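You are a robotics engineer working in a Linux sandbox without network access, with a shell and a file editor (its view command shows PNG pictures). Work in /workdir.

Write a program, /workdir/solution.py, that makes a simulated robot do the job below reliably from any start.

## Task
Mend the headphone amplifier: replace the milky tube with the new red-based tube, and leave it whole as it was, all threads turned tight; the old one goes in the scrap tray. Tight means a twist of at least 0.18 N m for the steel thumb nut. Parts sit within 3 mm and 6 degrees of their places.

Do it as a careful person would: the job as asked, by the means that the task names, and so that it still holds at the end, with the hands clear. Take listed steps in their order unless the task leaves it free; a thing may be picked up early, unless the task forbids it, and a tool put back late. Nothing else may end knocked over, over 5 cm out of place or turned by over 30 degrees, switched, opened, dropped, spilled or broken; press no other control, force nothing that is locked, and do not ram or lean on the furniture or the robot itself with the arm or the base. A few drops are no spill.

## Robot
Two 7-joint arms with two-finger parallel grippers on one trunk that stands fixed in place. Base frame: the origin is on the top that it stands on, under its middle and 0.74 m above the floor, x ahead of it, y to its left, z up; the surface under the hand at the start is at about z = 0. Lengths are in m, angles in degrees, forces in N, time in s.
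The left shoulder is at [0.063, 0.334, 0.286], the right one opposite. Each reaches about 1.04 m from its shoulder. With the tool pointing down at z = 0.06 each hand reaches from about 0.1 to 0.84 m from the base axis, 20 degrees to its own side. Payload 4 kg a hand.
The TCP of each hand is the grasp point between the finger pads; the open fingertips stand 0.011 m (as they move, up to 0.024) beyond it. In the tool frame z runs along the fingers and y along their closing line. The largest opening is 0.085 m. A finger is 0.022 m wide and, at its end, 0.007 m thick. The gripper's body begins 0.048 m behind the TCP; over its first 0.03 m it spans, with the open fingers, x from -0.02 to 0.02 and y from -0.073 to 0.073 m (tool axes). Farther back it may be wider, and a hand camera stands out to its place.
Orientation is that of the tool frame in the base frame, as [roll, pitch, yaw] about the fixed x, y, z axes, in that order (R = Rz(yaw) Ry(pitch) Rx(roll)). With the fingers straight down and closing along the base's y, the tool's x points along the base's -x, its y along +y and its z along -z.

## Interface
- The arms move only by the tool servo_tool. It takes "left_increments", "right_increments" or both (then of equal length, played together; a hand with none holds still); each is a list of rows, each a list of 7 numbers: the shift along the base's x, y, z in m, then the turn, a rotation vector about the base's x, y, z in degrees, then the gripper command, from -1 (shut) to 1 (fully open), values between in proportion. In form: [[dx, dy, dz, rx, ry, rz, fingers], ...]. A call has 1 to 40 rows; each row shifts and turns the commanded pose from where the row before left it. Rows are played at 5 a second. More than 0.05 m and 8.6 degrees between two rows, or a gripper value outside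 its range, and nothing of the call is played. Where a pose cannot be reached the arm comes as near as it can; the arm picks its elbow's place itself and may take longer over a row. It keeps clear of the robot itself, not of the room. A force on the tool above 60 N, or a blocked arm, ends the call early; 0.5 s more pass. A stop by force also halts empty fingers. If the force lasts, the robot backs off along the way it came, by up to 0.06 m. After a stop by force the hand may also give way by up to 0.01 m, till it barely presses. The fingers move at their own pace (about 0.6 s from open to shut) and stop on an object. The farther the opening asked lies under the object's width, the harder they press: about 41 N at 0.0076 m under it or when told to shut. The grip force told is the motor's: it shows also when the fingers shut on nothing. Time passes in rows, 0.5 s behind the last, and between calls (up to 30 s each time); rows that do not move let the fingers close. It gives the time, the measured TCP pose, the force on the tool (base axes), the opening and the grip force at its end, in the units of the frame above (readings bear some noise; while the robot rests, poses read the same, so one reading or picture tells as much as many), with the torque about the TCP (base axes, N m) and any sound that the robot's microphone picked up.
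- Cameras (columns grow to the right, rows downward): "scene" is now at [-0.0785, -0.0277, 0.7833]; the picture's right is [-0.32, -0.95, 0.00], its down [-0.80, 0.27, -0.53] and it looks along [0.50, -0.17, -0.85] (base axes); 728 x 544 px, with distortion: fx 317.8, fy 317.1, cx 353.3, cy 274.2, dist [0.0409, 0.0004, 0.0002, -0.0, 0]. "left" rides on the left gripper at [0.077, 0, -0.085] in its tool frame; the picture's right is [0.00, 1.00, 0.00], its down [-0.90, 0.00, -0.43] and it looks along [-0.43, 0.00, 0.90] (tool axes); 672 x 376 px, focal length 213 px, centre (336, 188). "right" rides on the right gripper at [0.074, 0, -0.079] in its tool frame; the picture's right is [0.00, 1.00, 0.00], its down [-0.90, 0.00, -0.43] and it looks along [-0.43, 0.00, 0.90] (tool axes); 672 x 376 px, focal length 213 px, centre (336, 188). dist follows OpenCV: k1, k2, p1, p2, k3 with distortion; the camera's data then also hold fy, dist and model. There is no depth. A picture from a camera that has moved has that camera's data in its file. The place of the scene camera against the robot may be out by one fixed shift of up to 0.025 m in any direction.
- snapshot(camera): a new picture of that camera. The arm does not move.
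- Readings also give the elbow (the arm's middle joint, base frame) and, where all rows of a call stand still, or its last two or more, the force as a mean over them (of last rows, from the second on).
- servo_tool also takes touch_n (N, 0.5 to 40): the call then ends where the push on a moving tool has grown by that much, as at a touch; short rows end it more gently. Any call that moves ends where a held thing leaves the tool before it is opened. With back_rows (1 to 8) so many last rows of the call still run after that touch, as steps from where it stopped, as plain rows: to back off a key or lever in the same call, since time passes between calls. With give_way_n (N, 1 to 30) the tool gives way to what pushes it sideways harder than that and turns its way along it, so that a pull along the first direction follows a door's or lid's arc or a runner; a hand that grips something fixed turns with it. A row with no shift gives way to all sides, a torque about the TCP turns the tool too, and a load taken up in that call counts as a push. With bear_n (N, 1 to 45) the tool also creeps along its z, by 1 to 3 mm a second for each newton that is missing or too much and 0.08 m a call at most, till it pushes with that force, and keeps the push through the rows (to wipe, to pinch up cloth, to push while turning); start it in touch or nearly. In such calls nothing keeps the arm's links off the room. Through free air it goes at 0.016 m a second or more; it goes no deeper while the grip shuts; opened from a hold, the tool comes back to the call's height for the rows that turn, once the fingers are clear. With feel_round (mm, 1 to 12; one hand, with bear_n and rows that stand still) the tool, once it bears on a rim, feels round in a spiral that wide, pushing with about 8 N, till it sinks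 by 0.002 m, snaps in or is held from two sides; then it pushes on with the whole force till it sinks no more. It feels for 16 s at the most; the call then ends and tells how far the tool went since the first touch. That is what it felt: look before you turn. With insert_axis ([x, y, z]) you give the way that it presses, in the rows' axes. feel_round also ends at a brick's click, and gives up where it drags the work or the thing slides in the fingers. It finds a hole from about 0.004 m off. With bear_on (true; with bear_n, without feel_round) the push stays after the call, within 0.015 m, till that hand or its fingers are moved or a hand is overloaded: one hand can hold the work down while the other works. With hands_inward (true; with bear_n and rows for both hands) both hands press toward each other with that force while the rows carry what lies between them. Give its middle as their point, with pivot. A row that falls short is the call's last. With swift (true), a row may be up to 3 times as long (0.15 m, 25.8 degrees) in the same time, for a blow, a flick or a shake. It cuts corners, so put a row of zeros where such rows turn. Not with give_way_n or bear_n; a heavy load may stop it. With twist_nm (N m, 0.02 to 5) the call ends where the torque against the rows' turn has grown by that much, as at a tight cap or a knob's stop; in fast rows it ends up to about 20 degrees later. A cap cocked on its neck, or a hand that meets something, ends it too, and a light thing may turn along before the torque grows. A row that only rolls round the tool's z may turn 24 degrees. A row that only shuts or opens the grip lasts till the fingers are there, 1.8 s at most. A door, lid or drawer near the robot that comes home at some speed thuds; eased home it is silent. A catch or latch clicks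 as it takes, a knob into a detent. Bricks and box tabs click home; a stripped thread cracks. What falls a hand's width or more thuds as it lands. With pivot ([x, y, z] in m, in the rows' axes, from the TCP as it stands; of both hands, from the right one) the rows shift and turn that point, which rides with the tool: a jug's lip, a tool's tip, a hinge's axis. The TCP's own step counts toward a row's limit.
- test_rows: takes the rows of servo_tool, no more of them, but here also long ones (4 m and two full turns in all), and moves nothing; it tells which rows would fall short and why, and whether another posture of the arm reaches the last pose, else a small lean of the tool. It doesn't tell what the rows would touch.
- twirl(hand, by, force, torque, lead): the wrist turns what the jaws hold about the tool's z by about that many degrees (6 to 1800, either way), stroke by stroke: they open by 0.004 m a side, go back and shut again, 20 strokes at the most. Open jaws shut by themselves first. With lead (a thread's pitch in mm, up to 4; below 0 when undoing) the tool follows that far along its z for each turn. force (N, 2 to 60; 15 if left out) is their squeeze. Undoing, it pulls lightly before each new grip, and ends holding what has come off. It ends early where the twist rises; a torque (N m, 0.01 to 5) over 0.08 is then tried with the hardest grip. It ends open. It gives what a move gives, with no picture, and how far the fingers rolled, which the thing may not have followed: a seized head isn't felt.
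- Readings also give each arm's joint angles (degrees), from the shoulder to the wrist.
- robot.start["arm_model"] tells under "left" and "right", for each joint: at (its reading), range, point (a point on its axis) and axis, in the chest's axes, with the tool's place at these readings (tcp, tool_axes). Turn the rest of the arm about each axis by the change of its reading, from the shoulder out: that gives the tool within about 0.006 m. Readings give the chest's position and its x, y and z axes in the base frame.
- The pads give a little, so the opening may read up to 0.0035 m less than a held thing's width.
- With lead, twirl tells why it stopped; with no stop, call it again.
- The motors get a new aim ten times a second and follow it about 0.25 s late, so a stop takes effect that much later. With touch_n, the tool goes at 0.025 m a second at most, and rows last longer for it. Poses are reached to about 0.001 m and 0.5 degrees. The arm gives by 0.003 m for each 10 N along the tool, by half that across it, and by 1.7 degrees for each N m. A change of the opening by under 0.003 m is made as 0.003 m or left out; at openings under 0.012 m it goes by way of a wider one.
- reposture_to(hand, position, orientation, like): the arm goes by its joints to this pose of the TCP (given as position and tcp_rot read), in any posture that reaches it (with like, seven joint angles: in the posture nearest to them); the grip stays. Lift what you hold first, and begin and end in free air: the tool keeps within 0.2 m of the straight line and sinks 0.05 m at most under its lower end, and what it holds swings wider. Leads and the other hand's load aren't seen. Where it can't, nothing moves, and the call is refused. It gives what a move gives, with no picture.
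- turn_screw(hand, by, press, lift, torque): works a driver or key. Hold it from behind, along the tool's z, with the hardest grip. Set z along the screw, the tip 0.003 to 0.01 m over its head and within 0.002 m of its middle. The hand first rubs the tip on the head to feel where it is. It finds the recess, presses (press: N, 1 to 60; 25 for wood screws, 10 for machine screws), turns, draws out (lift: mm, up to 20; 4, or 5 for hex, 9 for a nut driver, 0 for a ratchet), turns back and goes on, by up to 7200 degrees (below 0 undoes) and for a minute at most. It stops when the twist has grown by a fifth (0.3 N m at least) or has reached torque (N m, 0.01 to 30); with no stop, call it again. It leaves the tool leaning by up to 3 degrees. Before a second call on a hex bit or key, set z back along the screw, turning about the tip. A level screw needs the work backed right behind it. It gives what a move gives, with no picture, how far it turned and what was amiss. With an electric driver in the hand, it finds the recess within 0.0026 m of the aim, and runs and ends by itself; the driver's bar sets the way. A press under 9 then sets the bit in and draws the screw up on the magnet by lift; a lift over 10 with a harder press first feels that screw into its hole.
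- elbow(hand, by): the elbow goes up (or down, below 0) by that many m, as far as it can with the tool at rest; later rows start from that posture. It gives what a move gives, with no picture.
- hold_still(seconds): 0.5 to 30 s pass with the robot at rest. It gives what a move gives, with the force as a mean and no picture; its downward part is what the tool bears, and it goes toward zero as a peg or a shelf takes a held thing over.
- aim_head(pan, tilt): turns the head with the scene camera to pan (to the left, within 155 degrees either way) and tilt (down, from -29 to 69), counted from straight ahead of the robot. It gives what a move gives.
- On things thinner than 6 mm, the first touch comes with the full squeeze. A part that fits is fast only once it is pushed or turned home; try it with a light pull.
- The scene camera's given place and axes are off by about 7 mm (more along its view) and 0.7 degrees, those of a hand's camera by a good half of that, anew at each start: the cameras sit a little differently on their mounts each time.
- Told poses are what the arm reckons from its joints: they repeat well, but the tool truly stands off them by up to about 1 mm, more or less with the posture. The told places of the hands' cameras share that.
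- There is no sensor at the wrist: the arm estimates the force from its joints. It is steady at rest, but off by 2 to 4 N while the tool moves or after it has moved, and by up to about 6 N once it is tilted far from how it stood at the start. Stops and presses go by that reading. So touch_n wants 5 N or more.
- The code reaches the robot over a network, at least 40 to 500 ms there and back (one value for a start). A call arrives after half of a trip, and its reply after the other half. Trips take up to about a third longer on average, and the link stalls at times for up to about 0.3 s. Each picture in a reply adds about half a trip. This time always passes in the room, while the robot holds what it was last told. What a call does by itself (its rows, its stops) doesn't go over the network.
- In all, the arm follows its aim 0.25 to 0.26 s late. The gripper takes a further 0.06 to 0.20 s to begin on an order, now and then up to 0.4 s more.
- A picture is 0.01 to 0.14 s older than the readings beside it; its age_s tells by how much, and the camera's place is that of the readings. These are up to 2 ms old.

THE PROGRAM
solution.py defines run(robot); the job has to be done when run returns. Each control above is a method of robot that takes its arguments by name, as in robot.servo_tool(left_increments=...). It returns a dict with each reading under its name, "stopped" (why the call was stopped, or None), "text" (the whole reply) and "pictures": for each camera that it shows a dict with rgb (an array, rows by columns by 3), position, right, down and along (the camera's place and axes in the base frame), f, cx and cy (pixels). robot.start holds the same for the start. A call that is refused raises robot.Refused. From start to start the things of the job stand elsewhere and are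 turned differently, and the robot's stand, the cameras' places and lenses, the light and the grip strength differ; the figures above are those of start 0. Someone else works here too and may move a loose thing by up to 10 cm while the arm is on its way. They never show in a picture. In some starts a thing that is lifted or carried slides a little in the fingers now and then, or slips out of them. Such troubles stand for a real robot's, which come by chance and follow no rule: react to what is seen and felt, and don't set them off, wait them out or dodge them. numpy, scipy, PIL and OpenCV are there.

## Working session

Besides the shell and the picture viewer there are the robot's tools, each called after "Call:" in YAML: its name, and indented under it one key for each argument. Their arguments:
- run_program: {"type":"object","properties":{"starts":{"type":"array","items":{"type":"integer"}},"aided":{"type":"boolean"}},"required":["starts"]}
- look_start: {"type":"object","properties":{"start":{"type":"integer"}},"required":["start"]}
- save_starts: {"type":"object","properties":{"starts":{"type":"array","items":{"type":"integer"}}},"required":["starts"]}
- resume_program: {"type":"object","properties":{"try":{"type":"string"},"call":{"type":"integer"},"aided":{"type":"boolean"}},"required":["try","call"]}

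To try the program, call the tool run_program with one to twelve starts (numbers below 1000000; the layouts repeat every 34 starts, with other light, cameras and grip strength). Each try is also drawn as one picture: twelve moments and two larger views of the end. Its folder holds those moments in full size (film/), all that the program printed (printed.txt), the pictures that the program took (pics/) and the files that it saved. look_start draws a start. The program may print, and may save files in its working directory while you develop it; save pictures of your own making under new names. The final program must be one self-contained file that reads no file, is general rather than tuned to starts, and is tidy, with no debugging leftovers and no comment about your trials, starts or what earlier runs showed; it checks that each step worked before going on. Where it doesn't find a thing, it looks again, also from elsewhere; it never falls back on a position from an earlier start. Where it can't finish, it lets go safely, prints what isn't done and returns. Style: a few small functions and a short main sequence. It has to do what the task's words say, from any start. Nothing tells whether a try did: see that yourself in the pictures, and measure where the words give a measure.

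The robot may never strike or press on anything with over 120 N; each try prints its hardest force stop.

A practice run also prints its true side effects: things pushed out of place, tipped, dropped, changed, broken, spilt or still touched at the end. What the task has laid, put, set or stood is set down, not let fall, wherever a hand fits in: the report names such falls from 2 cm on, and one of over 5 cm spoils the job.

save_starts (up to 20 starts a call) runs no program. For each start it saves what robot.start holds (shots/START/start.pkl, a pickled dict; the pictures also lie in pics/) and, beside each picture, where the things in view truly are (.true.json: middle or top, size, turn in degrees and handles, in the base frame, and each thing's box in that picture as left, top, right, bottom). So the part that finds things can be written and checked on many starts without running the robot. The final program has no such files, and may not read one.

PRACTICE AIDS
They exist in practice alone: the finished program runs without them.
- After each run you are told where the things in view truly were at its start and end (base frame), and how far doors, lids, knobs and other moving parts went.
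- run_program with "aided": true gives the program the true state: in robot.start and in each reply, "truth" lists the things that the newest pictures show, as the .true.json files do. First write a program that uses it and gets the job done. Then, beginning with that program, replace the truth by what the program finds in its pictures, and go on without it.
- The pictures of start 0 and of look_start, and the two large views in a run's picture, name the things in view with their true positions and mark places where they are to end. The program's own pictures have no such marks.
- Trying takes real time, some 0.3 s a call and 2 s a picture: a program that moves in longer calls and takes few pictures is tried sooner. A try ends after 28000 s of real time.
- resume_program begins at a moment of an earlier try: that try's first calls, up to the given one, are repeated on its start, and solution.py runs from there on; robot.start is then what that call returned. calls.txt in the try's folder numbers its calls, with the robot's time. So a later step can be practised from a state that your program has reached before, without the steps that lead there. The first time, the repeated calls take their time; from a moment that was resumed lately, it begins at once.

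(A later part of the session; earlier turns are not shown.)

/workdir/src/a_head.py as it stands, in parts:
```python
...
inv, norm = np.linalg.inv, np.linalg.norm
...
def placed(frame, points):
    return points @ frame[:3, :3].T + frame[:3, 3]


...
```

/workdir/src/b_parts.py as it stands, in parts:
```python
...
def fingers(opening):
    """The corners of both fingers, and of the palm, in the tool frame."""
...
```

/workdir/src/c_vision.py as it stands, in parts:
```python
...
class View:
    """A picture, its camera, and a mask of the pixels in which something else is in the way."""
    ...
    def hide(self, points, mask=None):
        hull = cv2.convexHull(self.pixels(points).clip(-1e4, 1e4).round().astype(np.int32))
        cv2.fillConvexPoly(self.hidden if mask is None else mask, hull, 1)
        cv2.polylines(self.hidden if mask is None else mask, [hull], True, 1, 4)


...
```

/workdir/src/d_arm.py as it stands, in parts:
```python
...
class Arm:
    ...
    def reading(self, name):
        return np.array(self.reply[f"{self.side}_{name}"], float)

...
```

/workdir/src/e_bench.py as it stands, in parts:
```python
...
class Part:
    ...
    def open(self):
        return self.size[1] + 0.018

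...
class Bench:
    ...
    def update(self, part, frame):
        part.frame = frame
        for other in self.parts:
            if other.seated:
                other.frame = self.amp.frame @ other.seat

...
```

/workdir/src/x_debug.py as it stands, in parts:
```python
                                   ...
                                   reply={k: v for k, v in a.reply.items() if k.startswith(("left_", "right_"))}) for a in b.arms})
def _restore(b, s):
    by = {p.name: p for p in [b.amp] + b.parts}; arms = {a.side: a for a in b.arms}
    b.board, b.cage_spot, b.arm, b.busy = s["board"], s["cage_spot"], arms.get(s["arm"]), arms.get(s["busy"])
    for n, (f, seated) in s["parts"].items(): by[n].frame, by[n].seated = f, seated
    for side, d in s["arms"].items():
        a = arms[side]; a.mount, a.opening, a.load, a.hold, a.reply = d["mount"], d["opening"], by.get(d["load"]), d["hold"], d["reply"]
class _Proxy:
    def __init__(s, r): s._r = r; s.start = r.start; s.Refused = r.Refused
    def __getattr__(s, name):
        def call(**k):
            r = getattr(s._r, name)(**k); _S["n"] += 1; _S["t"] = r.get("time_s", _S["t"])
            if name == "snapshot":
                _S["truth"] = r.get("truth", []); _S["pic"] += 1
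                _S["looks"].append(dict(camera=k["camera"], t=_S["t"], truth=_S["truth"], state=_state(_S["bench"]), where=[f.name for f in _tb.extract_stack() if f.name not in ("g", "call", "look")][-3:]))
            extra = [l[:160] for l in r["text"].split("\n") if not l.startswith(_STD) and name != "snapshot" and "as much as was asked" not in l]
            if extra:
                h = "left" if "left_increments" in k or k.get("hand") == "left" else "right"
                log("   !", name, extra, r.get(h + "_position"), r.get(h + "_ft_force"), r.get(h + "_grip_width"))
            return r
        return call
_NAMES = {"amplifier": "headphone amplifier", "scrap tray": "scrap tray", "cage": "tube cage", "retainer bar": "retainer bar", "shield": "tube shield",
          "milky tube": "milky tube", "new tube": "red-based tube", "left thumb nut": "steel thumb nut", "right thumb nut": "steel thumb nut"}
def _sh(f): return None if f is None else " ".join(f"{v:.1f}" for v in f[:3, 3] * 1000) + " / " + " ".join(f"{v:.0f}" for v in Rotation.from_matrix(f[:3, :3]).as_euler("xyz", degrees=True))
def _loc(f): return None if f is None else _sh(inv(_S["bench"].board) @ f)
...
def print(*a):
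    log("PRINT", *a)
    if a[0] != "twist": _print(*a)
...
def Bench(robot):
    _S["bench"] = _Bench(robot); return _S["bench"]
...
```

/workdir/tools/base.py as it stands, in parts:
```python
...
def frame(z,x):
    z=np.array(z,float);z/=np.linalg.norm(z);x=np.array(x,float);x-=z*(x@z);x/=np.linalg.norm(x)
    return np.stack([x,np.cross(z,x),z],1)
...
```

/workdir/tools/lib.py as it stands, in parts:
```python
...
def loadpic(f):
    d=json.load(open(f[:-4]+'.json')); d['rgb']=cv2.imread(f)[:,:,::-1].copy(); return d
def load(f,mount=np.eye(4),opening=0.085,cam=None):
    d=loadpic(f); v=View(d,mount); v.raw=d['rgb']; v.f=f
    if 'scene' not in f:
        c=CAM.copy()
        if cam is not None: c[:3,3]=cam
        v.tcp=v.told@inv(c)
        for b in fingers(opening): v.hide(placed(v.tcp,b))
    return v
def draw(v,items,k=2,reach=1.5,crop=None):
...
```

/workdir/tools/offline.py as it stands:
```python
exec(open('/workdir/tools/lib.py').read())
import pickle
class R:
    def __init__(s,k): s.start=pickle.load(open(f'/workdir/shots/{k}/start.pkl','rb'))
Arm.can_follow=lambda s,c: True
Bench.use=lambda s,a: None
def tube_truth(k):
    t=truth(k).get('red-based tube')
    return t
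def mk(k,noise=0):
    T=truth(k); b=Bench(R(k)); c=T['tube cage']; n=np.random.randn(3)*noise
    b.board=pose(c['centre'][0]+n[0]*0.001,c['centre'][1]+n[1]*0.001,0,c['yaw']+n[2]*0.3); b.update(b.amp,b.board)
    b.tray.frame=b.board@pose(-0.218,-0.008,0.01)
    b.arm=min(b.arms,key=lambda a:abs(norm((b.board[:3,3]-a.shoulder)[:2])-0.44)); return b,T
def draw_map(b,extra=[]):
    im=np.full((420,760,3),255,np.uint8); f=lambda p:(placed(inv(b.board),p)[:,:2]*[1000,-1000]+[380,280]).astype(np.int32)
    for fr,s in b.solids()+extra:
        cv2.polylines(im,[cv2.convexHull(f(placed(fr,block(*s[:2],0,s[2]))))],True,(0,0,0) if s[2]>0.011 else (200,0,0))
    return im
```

Call:
run_program:
  starts: [0,1,2]
  aided: true

```text
start 0: the program ran to its end; ended at 186 s after 167 calls; force stops 0; side effects: none; picture: runs/026_start0/film.png
truly, at the start (base frame, m): tube shield middle [0.366, -0.129, 0.097], turned 135.0 degrees; tube cage middle [0.366, -0.129, 0.105], turned 135.0 degrees; output tube middle [0.395, -0.159, 0.096], turned 135.0 degrees; output tube middle [0.336, -0.1, 0.096], turned 135.0 degrees; red-based tube middle [0.315, 0.068, 0.014], turned -23.0 degrees; steel thumb nut middle [0.416, -0.18, 0.158], turned 135.0 degrees; steel thumb nut middle [0.315, -0.078, 0.158], turned 135.0 degrees; scrap top [0.525, -0.278, 0.014], turned 135.0 degrees; headphone amplifier middle [0.343, -0.152, 0.085], turned 135.0 degrees; blue tape carton middle [0.279, -0.583, 0.009], turned 132.0 degrees; scrap tray middle [0.525, -0.278, 0.023], turned 135.0 degrees; red tape carton middle [0.389, -0.7, 0.009], turned 139.0 degrees; black project board middle [0.311, -0.184, 0.011], turned 135.0 degrees
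truly, at the end (base frame, m): tube cage middle [0.366, -0.129, 0.105], turned 135.0 degrees; red-based tube middle [0.429, -0.362, 0.024], turned 72.0 degrees; steel thumb nut middle [0.416, -0.18, 0.158], turned 135.0 degrees; steel thumb nut middle [0.315, -0.078, 0.158], turned 135.0 degrees; scrap top [0.525, -0.278, 0.014], turned 135.0 degrees; headphone amplifier middle [0.343, -0.152, 0.085], turned 135.0 degrees; scrap tray middle [0.525, -0.278, 0.023], turned 135.0 degrees; black project board middle [0.311, -0.184, 0.011], turned 135.0 degrees; blue tape carton middle [0.279, -0.583, 0.009], turned 132.0 degrees; red tape carton middle [0.389, -0.7, 0.009], turned 139.0 degrees
Not done: the new tube could not be gripped
end 3 cpu 31

start 1: the program ran to its end; ended at 87 s after 58 calls; force stops 0; side effects: none; picture: runs/026_start1/film.png
truly, at the start (base frame, m): tube shield middle [0.183, -0.1, 0.097], turned -90.0 degrees; tube cage middle [0.183, -0.1, 0.105], turned -90.0 degrees; red-based tube middle [0.197, -0.302, 0.024], turned 46.0 degrees; steel thumb nut middle [0.183, -0.028, 0.158], turned -90.0 degrees; steel thumb nut middle [0.183, -0.172, 0.158], turned -90.0 degrees; scrap top [0.175, 0.118, 0.014], turned -90.0 degrees; blue tape carton middle [0.565, 0.16, 0.009], turned -93.0 degrees; amp leaflet middle [0.539, -0.575, 0.133], turned -88.0 degrees; headphone amplifier middle [0.215, -0.1, 0.085], turned -90.0 degrees; black project board middle [0.26, -0.1, 0.011], turned -90.0 degrees
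truly, at the end (base frame, m): tube shield middle [0.183, -0.1, 0.097], turned -90.0 degrees; tube cage middle [0.183, -0.1, 0.105], turned -90.0 degrees; output tube middle [0.183, -0.058, 0.096], turned -90.0 degrees; red-based tube middle [0.331, 0.079, 0.024], turned -128.0 degrees; steel thumb nut middle [0.183, -0.028, 0.158], turned -90.0 degrees; steel thumb nut middle [0.183, -0.172, 0.158], turned -90.0 degrees; scrap top [0.175, 0.118, 0.014], turned -90.0 degrees; headphone amplifier middle [0.215, -0.1, 0.085], turned -90.0 degrees; scrap tray middle [0.175, 0.118, 0.023], turned -90.0 degrees; black project board middle [0.26, -0.1, 0.011], turned -90.0 degrees; blue tape carton middle [0.565, 0.16, 0.009], turned -93.0 degrees; yellow band t-shirt middle [0.273, -0.665, 0.035], its own corners (two of the hem, then the upper outer ends) [[0.193, -0.659, 0.002], [0.272, -0.639, 0.001], [0.291, -0.763, 0.001], [0.213, -0.592, 0.003]], the middle of its top edge [0.366, -0.717, 0.002], 18% lying open; small brown tray middle [0.098, -0.768, 0.009], turned -90.0 degrees; red tape carton middle [0.57, 0.32, 0.009], turned -86.0 degrees
Not done: the left arm fell short
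end 3 cpu 12

start 2: the program ran to its end; ended at 131 s after 59 calls; force stops 0; side effects: none; picture: runs/026_start2/film.png
truly, at the start (base frame, m): tube shield middle [0.233, 0.25, 0.097], turned -90.0 degrees; tube cage middle [0.233, 0.25, 0.105], turned -90.0 degrees; red-based tube middle [0.139, -0.001, 0.014], turned -43.0 degrees; steel thumb nut middle [0.233, 0.322, 0.158], turned -90.0 degrees; steel thumb nut middle [0.233, 0.178, 0.158], turned -90.0 degrees; scrap top [0.225, 0.468, 0.014], turned -90.0 degrees; headphone amplifier middle [0.265, 0.25, 0.085], turned -90.0 degrees; black project board middle [0.31, 0.25, 0.011], turned -90.0 degrees; amp leaflet middle [0.582, -0.185, 0.133], turned -89.0 degrees; scrap tray middle [0.225, 0.468, 0.023], turned -90.0 degrees
truly, at the end (base frame, m): tube shield middle [0.233, 0.25, 0.097], turned -90.0 degrees; tube cage middle [0.233, 0.25, 0.105], turned -90.0 degrees; red-based tube middle [0.311, 0.511, 0.046], turned -35.0 degrees; steel thumb nut middle [0.233, 0.322, 0.158], turned -90.0 degrees; steel thumb nut middle [0.233, 0.178, 0.158], turned -90.0 degrees; scrap top [0.225, 0.468, 0.014], turned -90.0 degrees; scrap tray middle [0.225, 0.468, 0.023], turned -90.0 degrees; headphone amplifier middle [0.265, 0.25, 0.085], turned -90.0 degrees; black project board middle [0.31, 0.25, 0.011], turned -90.0 degrees; blue tape carton middle [0.615, 0.51, 0.009], turned -93.0 degrees; red tape carton middle [0.62, 0.67, 0.009], turned -86.0 degrees; small brown tray middle [0.148, -0.418, 0.009], turned -90.0 degrees; orange patch plug middle [0.14, 0.813, 0.006], turned 0.0 degrees
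Not done: the new tube could not be stood up
end 3 cpu 18
```

```bash
cd /workdir && for s in 0 1 2; do echo == $s; cut -c1-220 runs/026_start$s/log.txt | grep -v standing; done
```

```text
== 0
[0] STEP 1 survey
[42] survey 365.5 -129.4 0.0 / 0 0 135 3.1 -0.9 -16.5 / -1 0 1 0.81
[42] STEP 2 find_new_tube
[42]      #7 lying 0.69 195.9 -130.3 15.7 / -180 88 -51 head -96 err [ 1.4 -1.8  0.2] tilt 92
[46]      #8 lying 0.77 195.9 -132.2 15.7 / -180 88 -57 head -102 err [-1.   0.   0.2] tilt 92
[46] STEP 3 stand_up new tube
[46]   plan right new tube on_the_mat None cpu 6.1
[46]   plan right new tube laid_on_the_mat -182.9 142.9 24.0 / 140 90 0 hold -17.9 6.5 46.0 / 20 90 0 
[58]      #9 lying 0.78 196.0 -132.1 15.7 / -180 88 -57 head -102 err [-1.2  0.   0.2] tilt 92
[61]      #10 lying 0.77 196.4 -132.4 15.7 / -180 88 -57 head -102 err [-1.2  0.5  0.2] tilt 92
[65]   approach True q [ 32.  50. -20.  94.  -4.  47.  35.] F [0.3 0.4 2.2]
[67]   close True 0.0256 31.8 F [0.  0.3 2. ]
[78]    push True from -183.2 142.8 54.4 / 85 90 -55 to -182.9 142.4 24.9 / -178 90 42 F [ 0.  -0.8  1.1]
[78]   let go new tube -182.9 142.4 24.9 / -178 90 42 F [ 0.  -0.8  1.1] w 0.0256
[85]    ! elbow ['right hand out of reach, approached as far as the arm can: row 1'] [0.4388, -0.3561, 0.219] [1.2, 0.2, 0.1] 0.0444
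[90]      #11 lying 0.77 -183.8 140.4 25.7 / -180 88 39 head -6 err [ 1.5 -0.4  0.2] tilt 92
[90]    ! test_rows ['right hand would fall short: row 5 (row 5: joint 6 at its end (1 is at the shoulder); short by 0.035 m and 0.0 degrees; another posture of the arm reaches the l'] None None None
[90]    ! test_rows ['right hand would fall short: row 5 (row 5: joint 6 at its end (1 is at the shoulder); short by 0.035 m and 0.0 degrees; another posture of the arm reaches the l'] None None None
[90]    ! test_rows ['right hand would fall short: row 5 (row 5: joint 6 at its end (1 is at the shoulder); short by 0.035 m and 0.0 degrees; another posture of the arm reaches the l'] None None None
[90]    ! test_rows ['right hand would fall short: row 5 (row 5: joint 6 at its end (1 is at the shoulder); short by 0.035 m and 0.0 degrees; another posture of the arm reaches the l'] None None None
[90]    ! test_rows ['right hand would fall short: row 5 (row 5: joint 6 at its end (1 is at the shoulder); short by 0.035 m and 0.0 degrees; another posture of the arm reaches the l'] None None None
[90]    ! test_rows ['right hand would fall short: row 5 (row 5: joint 6 at its end (1 is at the shoulder); short by 0.035 m and 0.0 degrees; another posture of the arm reaches the l'] None None None
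[90]    ! test_rows ['right hand would fall short: row 5 (row 5: joint 6 at its end (1 is at the shoulder); short by 0.035 m and 0.0 degrees; another posture of the arm reaches the l'] None None None
[90]   plan right new tube on_the_mat -210.0 120.0 10.0 / 0 0 -30 hold -13.0 0.0 56.9 / 180 -50 0 cpu 1.1
[97]      #12 lying 0.70 -186.9 139.0 25.7 / -180 88 42 head -3 err [4.8 0.2 0.2] tilt 92
[103]      #14 lying 0.80 -182.9 139.8 25.7 / -180 88 36 head -9 err [ 1.  -1.2  0.2] tilt 92
[103]   approach False q [  8.   6.  15. 118.  -2.  56.   3.] F [ 0.9 -1.1  0.4]
[103]    ! test_rows ['right hand would fall short: row 5 (row 5: joint 6 at its end (1 is at the shoulder); short by 0.036 m and 0.0 degrees; another posture of the arm reaches the l'] None None None
[103]    ! test_rows ['right hand would fall short: row 5 (row 5: joint 6 at its end (1 is at the shoulder); short by 0.036 m and 0.0 degrees; another posture of the arm reaches the l'] None None None
[103]    ! test_rows ['right hand would fall short: row 5 (row 5: joint 6 at its end (1 is at the shoulder); short by 0.036 m and 0.0 degrees; another posture of the arm reaches the l'] None None None
[103]    ! test_rows ['right hand would fall short: row 5 (row 5: joint 6 at its end (1 is at the shoulder); short by 0.036 m and 0.0 degrees; another posture of the arm reaches the l'] None None None
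[103]    ! test_rows ['right hand would fall short: row 5 (row 5: joint 6 at its end (1 is at the shoulder); short by 0.036 m and 0.0 degrees; another posture of the arm reaches the l'] None None None
[103]    ! test_rows ['right hand would fall short: row 5 (row 5: joint 6 at its end (1 is at the shoulder); short by 0.036 m and 0.0 degrees; another posture of the arm reaches the l'] None None None
[103]    ! test_rows ['right hand would fall short: row 5 (row 5: joint 6 at its end (1 is at the shoulder); short by 0.036 m and 0.0 degrees; another posture of the arm reaches the l'] None None None
[103]   plan right new tube on_the_mat -210.0 120.0 10.0 / 0 0 -30 hold -13.0 0.0 56.9 / 180 -50 0 cpu 2.2
[111]      #15 lying 0.75 -186.4 138.6 25.7 / -180 88 39 head -6 err [ 4.6 -1.1  0.2] tilt 92
[118]      #17 lying 0.77 -183.8 140.3 25.7 / -180 88 39 head -6 err [ 1.5 -0.4  0.2] tilt 92
[118]   approach False q [  8.   6.  15. 118.  -2.  56.   3.] F [ 0.3 -1.1 -0.4]
[118]    ! test_rows ['right hand would fall short: row 5 (row 5: joint 6 at its end (1 is at the shoulder); short by 0.036 m and 0.0 degrees; another posture of the arm reaches the l'] None None None
[118]    ! test_rows ['right hand would fall short: row 5 (row 5: joint 6 at its end (1 is at the shoulder); short by 0.036 m and 0.0 degrees; another posture of the arm reaches the l'] None None None
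[118]    ! test_rows ['right hand would fall short: row 5 (row 5: joint 6 at its end (1 is at the shoulder); short by 0.036 m and 0.0 degrees; another posture of the arm reaches the l'] None None None
[118]    ! test_rows ['right hand would fall short: row 5 (row 5: joint 6 at its end (1 is at the shoulder); short by 0.036 m and 0.0 degrees; another posture of the arm reaches the l'] None None None
[118]    ! test_rows ['right hand would fall short: row 5 (row 5: joint 6 at its end (1 is at the shoulder); short by 0.036 m and 0.0 degrees; another posture of the arm reaches the l'] None None None
[118]    ! test_rows ['right hand would fall short: row 5 (row 5: joint 6 at its end (1 is at the shoulder); short by 0.036 m and 0.0 degrees; another posture of the arm reaches the l'] None None None
[118]    ! test_rows ['right hand would fall short: row 5 (row 5: joint 6 at its end (1 is at the shoulder); short by 0.036 m and 0.0 degrees; another posture of the arm reaches the l'] None None None
[118]   plan right new tube on_the_mat -210.0 120.0 10.0 / 0 0 -30 hold -13.0 0.0 56.9 / 180 -50 0 cpu 1.6
[129]      #19 lying 0.79 -184.7 140.0 25.7 / -180 88 39 head -6 err [ 2.4 -0.8  0.2] tilt 92
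[129]   approach False q [  9.   6.  15. 118.  -2.  57.   3.] F [ 0.9  0.1 -0.3]
[129]    ! test_rows ['right hand would fall short: row 5 (row 5: joint 6 at its end (1 is at the shoulder); short by 0.036 m and 0.0 degrees; another posture of the arm reaches the l'] None None None
[129]    ! test_rows ['right hand would fall short: row 5 (row 5: joint 6 at its end (1 is at the shoulder); short by 0.036 m and 0.0 degrees; another posture of the arm reaches the l'] None None None
[129]    ! test_rows ['right hand would fall short: row 5 (row 5: joint 6 at its end (1 is at the shoulder); short by 0.036 m and 0.0 degrees; another posture of the arm reaches the l'] None None None
[129]    ! test_rows ['right hand would fall short: row 5 (row 5: joint 6 at its end (1 is at the shoulder); short by 0.036 m and 0.0 degrees; another posture of the arm reaches the l'] None None None
[129]    ! test_rows ['right hand would fall short: row 5 (row 5: joint 6 at its end (1 is at the shoulder); short by 0.036 m and 0.0 degrees; another posture of the arm reaches the l'] None None None
[129]    ! test_rows ['right hand would fall short: row 5 (row 5: joint 6 at its end (1 is at the shoulder); short by 0.036 m and 0.0 degrees; another posture of the arm reaches the l'] None None None
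[129]    ! test_rows ['right hand would fall short: row 5 (row 5: joint 6 at its end (1 is at the shoulder); short by 0.036 m and 0.0 degrees; another posture of the arm reaches the l'] None None None
[129]   plan right new tube on_the_mat -210.0 120.0 10.0 / 0 0 -30 hold -13.0 0.0 56.9 / 180 -50 0 cpu 1.6
[140]      #21 lying 0.83 -183.3 139.9 25.7 / -180 88 36 head -9 err [ 1.2 -1.6  0.2] tilt 92
[140]   approach False q [  9.   6.  16. 118.  -2.  56.   3.] F [ 1.7 -0.1  0.8]
[140]    ! test_rows ['right hand would fall short: row 5 (row 5: joint 6 at its end (1 is at the shoulder); short by 0.029 m and 1.0 degrees; another posture of the arm reaches the l'] None None None
[140]    ! test_rows ['right hand would fall short: row 5 (row 5: joint 6 at its end (1 is at the shoulder); short by 0.029 m and 1.0 degrees; another posture of the arm reaches the l'] None None None
[140]    ! test_rows ['right hand would fall short: row 5 (row 5: joint 6 at its end (1 is at the shoulder); short by 0.029 m and 1.0 degrees; another posture of the arm reaches the l'] None None None
[140]    ! test_rows ['right hand would fall short: row 5 (row 5: joint 6 at its end (1 is at the shoulder); short by 0.029 m and 1.0 degrees; another posture of the arm reaches the l'] None None None
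[140]    ! test_rows ['right hand would fall short: row 5 (row 5: joint 6 at its end (1 is at the shoulder); short by 0.029 m and 1.0 degrees; another posture of the arm reaches the l'] None None None
[140]    ! test_rows ['right hand would fall short: row 5 (row 5: joint 6 at its end (1 is at the shoulder); short by 0.029 m and 1.0 degrees; another posture of the arm reaches the l'] None None None
[140]    ! test_rows ['right hand would fall short: row 5 (row 5: joint 6 at its end (1 is at the shoulder); short by 0.029 m and 1.0 degrees; another posture of the arm reaches the l'] None None None
[140]   plan right new tube on_the_mat -210.0 120.0 10.0 / 0 0 -30 hold -13.0 0.0 56.9 / 180 -50 0 cpu 1.3
[147]      #22 lying 0.74 -186.4 139.0 25.7 / -180 88 42 head -3 err [4.4 0.5 0.2] tilt 92
[153]      #24 lying 0.78 -183.8 140.6 25.7 / -180 88 39 head -6 err [ 1.4 -0.6  0.2] tilt 92
[153]   approach False q [ 10.   6.  18. 118.  -3.  56.   4.] F [-0.4 -0.7  0.6]
[153]    ! test_rows ['right hand would fall short: row 5 (row 5: joint 6 at its end (1 is at the shoulder); short by 0.036 m and 0.0 degrees; another posture of the arm reaches the l'] None None None
[153]    ! test_rows ['right hand would fall short: row 5 (row 5: joint 6 at its end (1 is at the shoulder); short by 0.036 m and 0.0 degrees; another posture of the arm reaches the l'] None None None
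[153]    ! test_rows ['right hand would fall short: row 5 (row 5: joint 6 at its end (1 is at the shoulder); short by 0.036 m and 0.0 degrees; another posture of the arm reaches the l'] None None None
[153]    ! test_rows ['right hand would fall short: row 5 (row 5: joint 6 at its end (1 is at the shoulder); short by 0.036 m and 0.0 degrees; another posture of the arm reaches the l'] None None None
[153]    ! test_rows ['right hand would fall short: row 5 (row 5: joint 6 at its end (1 is at the shoulder); short by 0.036 m and 0.0 degrees; another posture of the arm reaches the l'] None None None
[153]    ! test_rows ['right hand would fall short: row 5 (row 5: joint 6 at its end (1 is at the shoulder); short by 0.036 m and 0.0 degrees; another posture of the arm reaches the l'] None None None
[153]    ! test_rows ['right hand would fall short: row 5 (row 5: joint 6 at its end (1 is at the shoulder); short by 0.036 m and 0.0 degrees; another posture of the arm reaches the l'] None None None
[153]   plan right new tube on_the_mat -210.0 120.0 10.0 / 0 0 -30 hold -13.0 0.0 56.9 / 180 -50 0 cpu 1.1
[164]      #26 lying 0.77 -184.0 140.6 25.7 / -180 88 39 head -6 err [ 1.5 -0.8  0.2] tilt 92
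[164]   approach False q [ 11.   6.  18. 118.  -2.  56.   3.] F [ 0.6 -1.3 -0.1]
[164]    ! test_rows ['right hand would fall short: row 5 (row 5: joint 6 at its end (1 is at the shoulder); short by 0.036 m and 0.0 degrees; another posture of the arm reaches the l'] None None None
[164]    ! test_rows ['right hand would fall short: row 5 (row 5: joint 6 at its end (1 is at the shoulder); short by 0.036 m and 0.0 degrees; another posture of the arm reaches the l'] None None None
[164]    ! test_rows ['right hand would fall short: row 5 (row 5: joint 6 at its end (1 is at the shoulder); short by 0.036 m and 0.0 degrees; another posture of the arm reaches the l'] None None None
[164]    ! test_rows ['right hand would fall short: row 5 (row 5: joint 6 at its end (1 is at the shoulder); short by 0.036 m and 0.0 degrees; another posture of the arm reaches the l'] None None None
[164]    ! test_rows ['right hand would fall short: row 5 (row 5: joint 6 at its end (1 is at the shoulder); short by 0.036 m and 0.0 degrees; another posture of the arm reaches the l'] None None None
[164]    ! test_rows ['right hand would fall short: row 5 (row 5: joint 6 at its end (1 is at the shoulder); short by 0.036 m and 0.0 degrees; another posture of the arm reaches the l'] None None None
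[164]    ! test_rows ['right hand would fall short: row 5 (row 5: joint 6 at its end (1 is at the shoulder); short by 0.036 m and 0.0 degrees; another posture of the arm reaches the l'] None None None
[164]   plan right new tube on_the_mat -210.0 120.0 10.0 / 0 0 -30 hold -13.0 0.0 56.9 / 180 -50 0 cpu 1.3
[175]      #28 lying 0.78 -183.9 140.3 25.7 / -180 88 39 head -6 err [ 1.6 -0.6  0.2] tilt 92
[175]   approach False q [ 12.   6.  20. 118.  -3.  57.   4.] F [ 1.5 -1.5  0.1]
[175]    ! test_rows ['right hand would fall short: row 5 (row 5: joint 6 at its end (1 is at the shoulder); short by 0.035 m and 0.0 degrees; another posture of the arm reaches the l'] None None None
[175]    ! test_rows ['right hand would fall short: row 5 (row 5: joint 6 at its end (1 is at the shoulder); short by 0.035 m and 0.0 degrees; another posture of the arm reaches the l'] None None None
[175]    ! test_rows ['right hand would fall short: row 5 (row 5: joint 6 at its end (1 is at the shoulder); short by 0.035 m and 0.0 degrees; another posture of the arm reaches the l'] None None None
[175]    ! test_rows ['right hand would fall short: row 5 (row 5: joint 6 at its end (1 is at the shoulder); short by 0.035 m and 0.0 degrees; another posture of the arm reaches the l'] None None None
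[175]    ! test_rows ['right hand would fall short: row 5 (row 5: joint 6 at its end (1 is at the shoulder); short by 0.035 m and 0.0 degrees; another posture of the arm reaches the l'] None None None
[175]    ! test_rows ['right hand would fall short: row 5 (row 5: joint 6 at its end (1 is at the shoulder); short by 0.035 m and 0.0 degrees; another posture of the arm reaches the l'] None None None
[175]    ! test_rows ['right hand would fall short: row 5 (row 5: joint 6 at its end (1 is at the shoulder); short by 0.035 m and 0.0 degrees; another posture of the arm reaches the l'] None None None
[175]   plan right new tube on_the_mat -210.0 120.0 10.0 / 0 0 -30 hold -13.0 0.0 56.9 / 180 -50 0 cpu 1.2
[185]      #30 lying 0.80 -183.9 140.7 25.7 / -180 88 39 head -6 err [ 1.3 -0.7  0.2] tilt 92
[185]   approach False q [ 13.   6.  20. 118.  -2.  56.   4.] F [ 1.8 -0.9  0.2]
[185] PRINT Not done: the new tube could not be gripped
== 1
[0] STEP 1 survey
[42] survey 182.3 -99.6 0.0 / 0 0 -90 -2.7 0.3 -2.4 / -0 -0 0 0.81
[42] STEP 2 find_new_tube
[42]      #7 lying 0.68 227.2 33.6 25.7 / 180 88 39 head 129 err [-3.3  2.8  0.2] tilt 92
[45]      #8 lying 0.78 229.1 34.9 25.7 / 180 88 36 head 126 err [-0.5  2.   0.2] tilt 92
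[45] STEP 3 stand_up new tube
[45]   plan left new tube on_the_mat None cpu 2.9
[45]   plan left new tube laid_on_the_mat -204.0 123.8 24.0 / -47 90 0 hold -17.9 -6.5 46.0 / -20 90 0 
[52]      #9 lying 0.78 227.4 37.0 25.7 / 180 88 42 head 132 err [-1.2  1.4  0.2] tilt 92
[54]      #10 lying 0.87 228.1 36.3 25.7 / 180 88 39 head 129 err [-0.5  1.9  0.2] tilt 92
[58]   approach True q [ 66.  54.  -6.  76. -20.  43.  -4.] F [0.7 0.  0.5]
[59]   close True 0.0259 29.7 F [0.8 0.1 0.5]
[71]    push True from -205.2 124.4 54.0 / -133 90 -85 to -203.9 124.4 25.3 / -133 90 -85 F [-0.2  0.9  0.6]
[71]   let go new tube -203.9 124.4 25.3 / -133 90 -85 F [-0.2  0.9  0.6] w 0.0259
[80]      #11 lying 0.77 -200.2 123.4 25.7 / 180 88 -132 head -42 err [ 0.9 -2.1  0.2] tilt 92
[80]   plan left new tube on_the_mat -150.0 90.0 10.0 / 0 0 -60 hold -12.7 0.0 60.1 / 180 -42 0 
[84]    ! test_rows ['left hand would fall short: row 1 (row 1: joint 6 at its end (1 is at the shoulder); short by 0.009 m and 1.0 degrees; another posture of the arm reaches the la'] None None None
[84]    ! test_rows ['left hand would fall short: row 1 (row 1: joint 6 at its end (1 is at the shoulder); short by 0.009 m and 1.0 degrees; another posture of the arm reaches the la'] None None None
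[84]    ! test_rows ['left hand would fall short: row 1 (row 1: joint 6 at its end (1 is at the shoulder); short by 0.009 m and 1.0 degrees; another posture of the arm reaches the la'] None None None
[84]    ! test_rows ['left hand would fall short: row 1 (row 1: joint 6 at its end (1 is at the shoulder); short by 0.009 m and 1.0 degrees; another posture of the arm reaches the la'] None None None
[84]    ! test_rows ['left hand would fall short: row 1 (row 1: joint 6 at its end (1 is at the shoulder); short by 0.009 m and 1.0 degrees; another posture of the arm reaches the la'] None None None
[84]    ! test_rows ['left hand would fall short: row 1 (row 1: joint 6 at its end (1 is at the shoulder); short by 0.009 m and 1.0 degrees; another posture of the arm reaches the la'] None None None
[84]    ! test_rows ['left hand would fall short: row 1 (row 1: joint 6 at its end (1 is at the shoulder); short by 0.009 m and 1.0 degrees; another posture of the arm reaches the la'] None None None
[84]    ! test_rows ['left hand would fall short: row 1 (row 1: joint 6 at its end (1 is at the shoulder); short by 0.009 m and 1.0 degrees; another posture of the arm reaches the la'] None None None
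[84]    ! test_rows ['left hand would fall short: row 1 (row 1: joint 6 at its end (1 is at the shoulder); short by 0.009 m and 1.0 degrees; another posture of the arm reaches the la'] None None None
[84]    ! test_rows ['left hand would fall short: row 1 (row 1: joint 6 at its end (1 is at the shoulder); short by 0.009 m and 1.0 degrees; another posture of the arm reaches the la'] None None None
[84]    ! test_rows ['left hand would fall short: row 1 (row 1: joint 6 at its end (1 is at the shoulder); short by 0.009 m and 1.0 degrees; another posture of the arm reaches the la'] None None None
[84]    ! test_rows ['left hand would fall short: row 1 (row 1: joint 6 at its end (1 is at the shoulder); short by 0.009 m and 1.0 degrees; another posture of the arm reaches the la'] None None None
[84]    ! test_rows ['left hand would fall short: row 1 (row 1: joint 6 at its end (1 is at the shoulder); short by 0.009 m and 1.0 degrees; another posture of the arm reaches the la'] None None None
[84]    ! test_rows ['left hand would fall short: row 1 (row 1: joint 6 at its end (1 is at the shoulder); short by 0.009 m and 1.0 degrees; another posture of the arm reaches the la'] None None None
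[84]    ! test_rows ['left hand would fall short: row 1 (row 1: joint 6 at its end (1 is at the shoulder); short by 0.009 m and 1.0 degrees; another posture of the arm reaches the la'] None None None
[87]    ! servo_tool ['left hand out of reach, approached as far as the arm can: row 3 (row 3: joint 6 at its end (1 is at the shoulder); short by 0.009 m and 1.0 degrees)'] [0.3511, 0.0601, 0.2109] [0.9, 2.0, -0.7] 0.04
[87] PRINT Not done: the left arm fell short
== 2
[0] STEP 1 survey
[42] survey 232.0 250.0 0.0 / 0 0 -90 -2.4 -0.9 9.8 / -0 0 -0 0.86
[42] STEP 2 find_new_tube
[42]      #7 lying 0.70 273.8 -117.2 15.7 / 180 88 -45 head 45 err [1.8 1.9 0.2] tilt 92
[46]      #8 lying 0.76 274.1 -119.7 15.7 / 180 88 -45 head 45 err [-0.7  1.6  0.2] tilt 92
[46] STEP 3 stand_up new tube
[46]   plan right new tube on_the_mat -260.0 80.0 10.0 / 0 0 -150 hold -13.5 0.0 49.6 / 180 -75 0 cpu 9.1
[59]      #9 lying 0.73 272.1 -119.2 15.7 / -180 88 -48 head 42 err [1.1 2.2 0.2] tilt 92
[64]      #10 lying 0.76 270.5 -117.7 15.7 / -180 88 -48 head 42 err [2.6 3.8 0.2] tilt 92
[71]   approach True q [ 66.  42.  -2. 109.  -9.  45. -20.] F [-3.7 -3.5  1.6]
[73]   close True 0.0255 26.8 F [ 2.4 -0.6 -3. ]
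[84]    push True from -260.5 79.6 37.7 / -0 -0 -150 to -260.1 80.2 15.6 / 0 0 -150 F [ 1.3  1.  -0.4]
[84]   let go new tube -260.1 80.2 15.6 / 0 0 -150 F [ 1.3  1.  -0.4] w 0.0255
[90]    ! elbow ['right hand out of reach, approached as far as the arm can: row 1'] [0.318, 0.4993, 0.2208] [0.6, -0.2, -2.2] 0.0444
[118]    ! elbow ['left hand out of reach, approached as far as the arm can: row 1'] [0.3375, 0.4983, 0.2198] [0.5, -0.7, -2.1] 0.0853
[130] PRINT Not done: the new tube could not be stood up
```

```bash
cd /workdir && cat > tools/looks.py <<'EOF'
exec(open('/workdir/tools/offline.py').read())
import warnings; warnings.simplefilter('ignore')
_src=open('/workdir/src/x_debug.py').read()
exec(_src[_src.index('def _restore'):_src.index('class _Proxy')]); exec(_src[_src.index('_NAMES ='):_src.index('def _sh(')])
class Look: pass
_start=R(0)
def looks(run):
    d=f'/workdir/runs/{run}'; S=pickle.load(open(d+'/state.pkl','rb'))
    files=[f for f in sorted(glob.glob(d+'/pics/*.png'),key=lambda f:int(f.split('/')[-1].split('_')[0])) if not f.split('/')[-1].startswith('000_')]
    snaps=[l.split()[0] for l in open(d+'/calls.txt') if 'snapshot' in l]
    byn={int(f.split('/')[-1].split('_')[0]):f for f in files}
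    out=[]
    for i,(l,f) in enumerate(zip(S['looks'],files)):
        L=Look(); L.n=i+1; L.run=run; L.f=f; L.__dict__.update(l); out.append(L)
    if len(files)!=len(S['looks']): print('!!',run,len(files),len(S['looks']))
    return out
def setup(L):
    b=Bench(_start); _restore(b,L.state); d=loadpic(L.f)
    if L.camera=='scene': v=View(d); arm=None
    else:
        arm=b.arms[L.camera=='right']; v=View(d,arm.mount)
        for c in fingers(arm.reading('grip_width')): v.hide(placed(arm.tcp,c))
    v.raw=d['rgb']; return b,arm,v
def tr(L,name,near=None):
    ts=[t for t in L.truth if t['name']==_NAMES.get(name,name) and 'centre' in t]
    if not ts: return None
    return min(ts,key=lambda t:norm(t['centre']-near)) if near is not None else ts[0]
def label(im,t):
    cv2.putText(im,t,(3,14),0,0.5,(0,255,255),1); return im
def grid(ims,cols,out='/tmp/o.png'):
    ims=list(ims)+[0*ims[0]]*(-len(ims)%cols); cv2.imwrite(out,np.vstack([np.hstack(ims[i:i+cols]) for i in range(0,len(ims),cols)]))
EOF
cat > /tmp/v1.py <<'EOF'
exec(open('/workdir/tools/looks.py').read())
print([ (j['range']) for j in _start.start['arm_model']['right']['joints']] if 'joints' in _start.start['arm_model']['right'] else _start.start['arm_model']['right'])
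ims=[]
for run,ns in (('026_start0',(10,11,12,13,14,15,16,18)),('026_start2',(10,11,12,13,14,15,16,17))):
    for L in looks(run):
        if L.n in ns:
            b,arm,v=setup(L); t=tr(L,'new tube'); c=np.array(t['centre']) if t else b.new.frame[:3,3]
            ims.append(label(draw(v,[],3,crop=(c,80)),f'{run} {L.n}'))
grid(ims,4)
EOF
python3 /tmp/v1.py; grep standing runs/026_start2/log.txt | cut -c1-150
```

```text
{'at': [26.61, 13.52, 62.48, 87.21, -11.99, 86.46, -144.06], 'range': [[-175.0, 175.0], [-126.0, 126.0], [-175.0, 175.0], [2.0, 145.0], [-175.0, 175.0], [-117.0, 117.0], [-175.0, 175.0]], 'point': [[0.06, -0.33, -0.1283], [0.0624, -0.3348, 0.0], [0.1092, -0.3185, 0.2046], [0.1568, -0.2913, 0.4078], [0.3288, -0.4084, 0.3939], [0.4146, -0.4703, 0.3875], [0.4148, -0.4703, 0.22]], 'axis': [[0.0, 0.0, 1.0], [-0.448, 0.8941, 0.0], [-0.209, -0.1047, -0.9723], [0.564, 0.7994, -0.2073], [-0.8082, 0.5859, 0.0605], [0.5869, 0.8096, 0.0], [-0.001, 0.0008, 1.0]], 'slides': [False, False, False, False, False, False, False], 'tcp': [0.415, -0.4704, 0.078], 'tool_axes': [[-1.0, 0.0, -0.001], [0.0, 1.0, -0.0008], [0.001, -0.0008, -1.0]]}
[46]      #8 standing new tube sup 0.25 259.3 -109.7 0.0 / 0 0 -45 err [-15.9  -8.7  21.5] tilt 92 
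[59]      #9 standing new tube sup 0.11 225.5 -63.5 0.0 / 0 0 -45 err [30.2 25.3 21.5] tilt 92 
[64]      #10 standing new tube sup 0.18 371.0 -9.0 0.0 / 0 0 -48 err [  85.3 -120.1   21.5] tilt 92 
[111]      #11 standing new tube sup 0.43 -259.1 82.3 10.0 / 0 0 -150 err [ 2.4 -1.6 -0.5] 
[116]      #12 standing new tube sup 0.44 -263.1 79.2 10.0 / 0 0 -150 err [-0.7  2.4 -0.5] 
[124]      #13 standing new tube sup 0.41 -258.9 77.5 10.0 / 0 0 -150 err [-2.4 -1.9 -0.5] 
[130]      #14 standing new tube sup 0.42 -262.5 82.1 10.0 / 0 0 -150 err [ 2.2  1.7 -0.5] 
```

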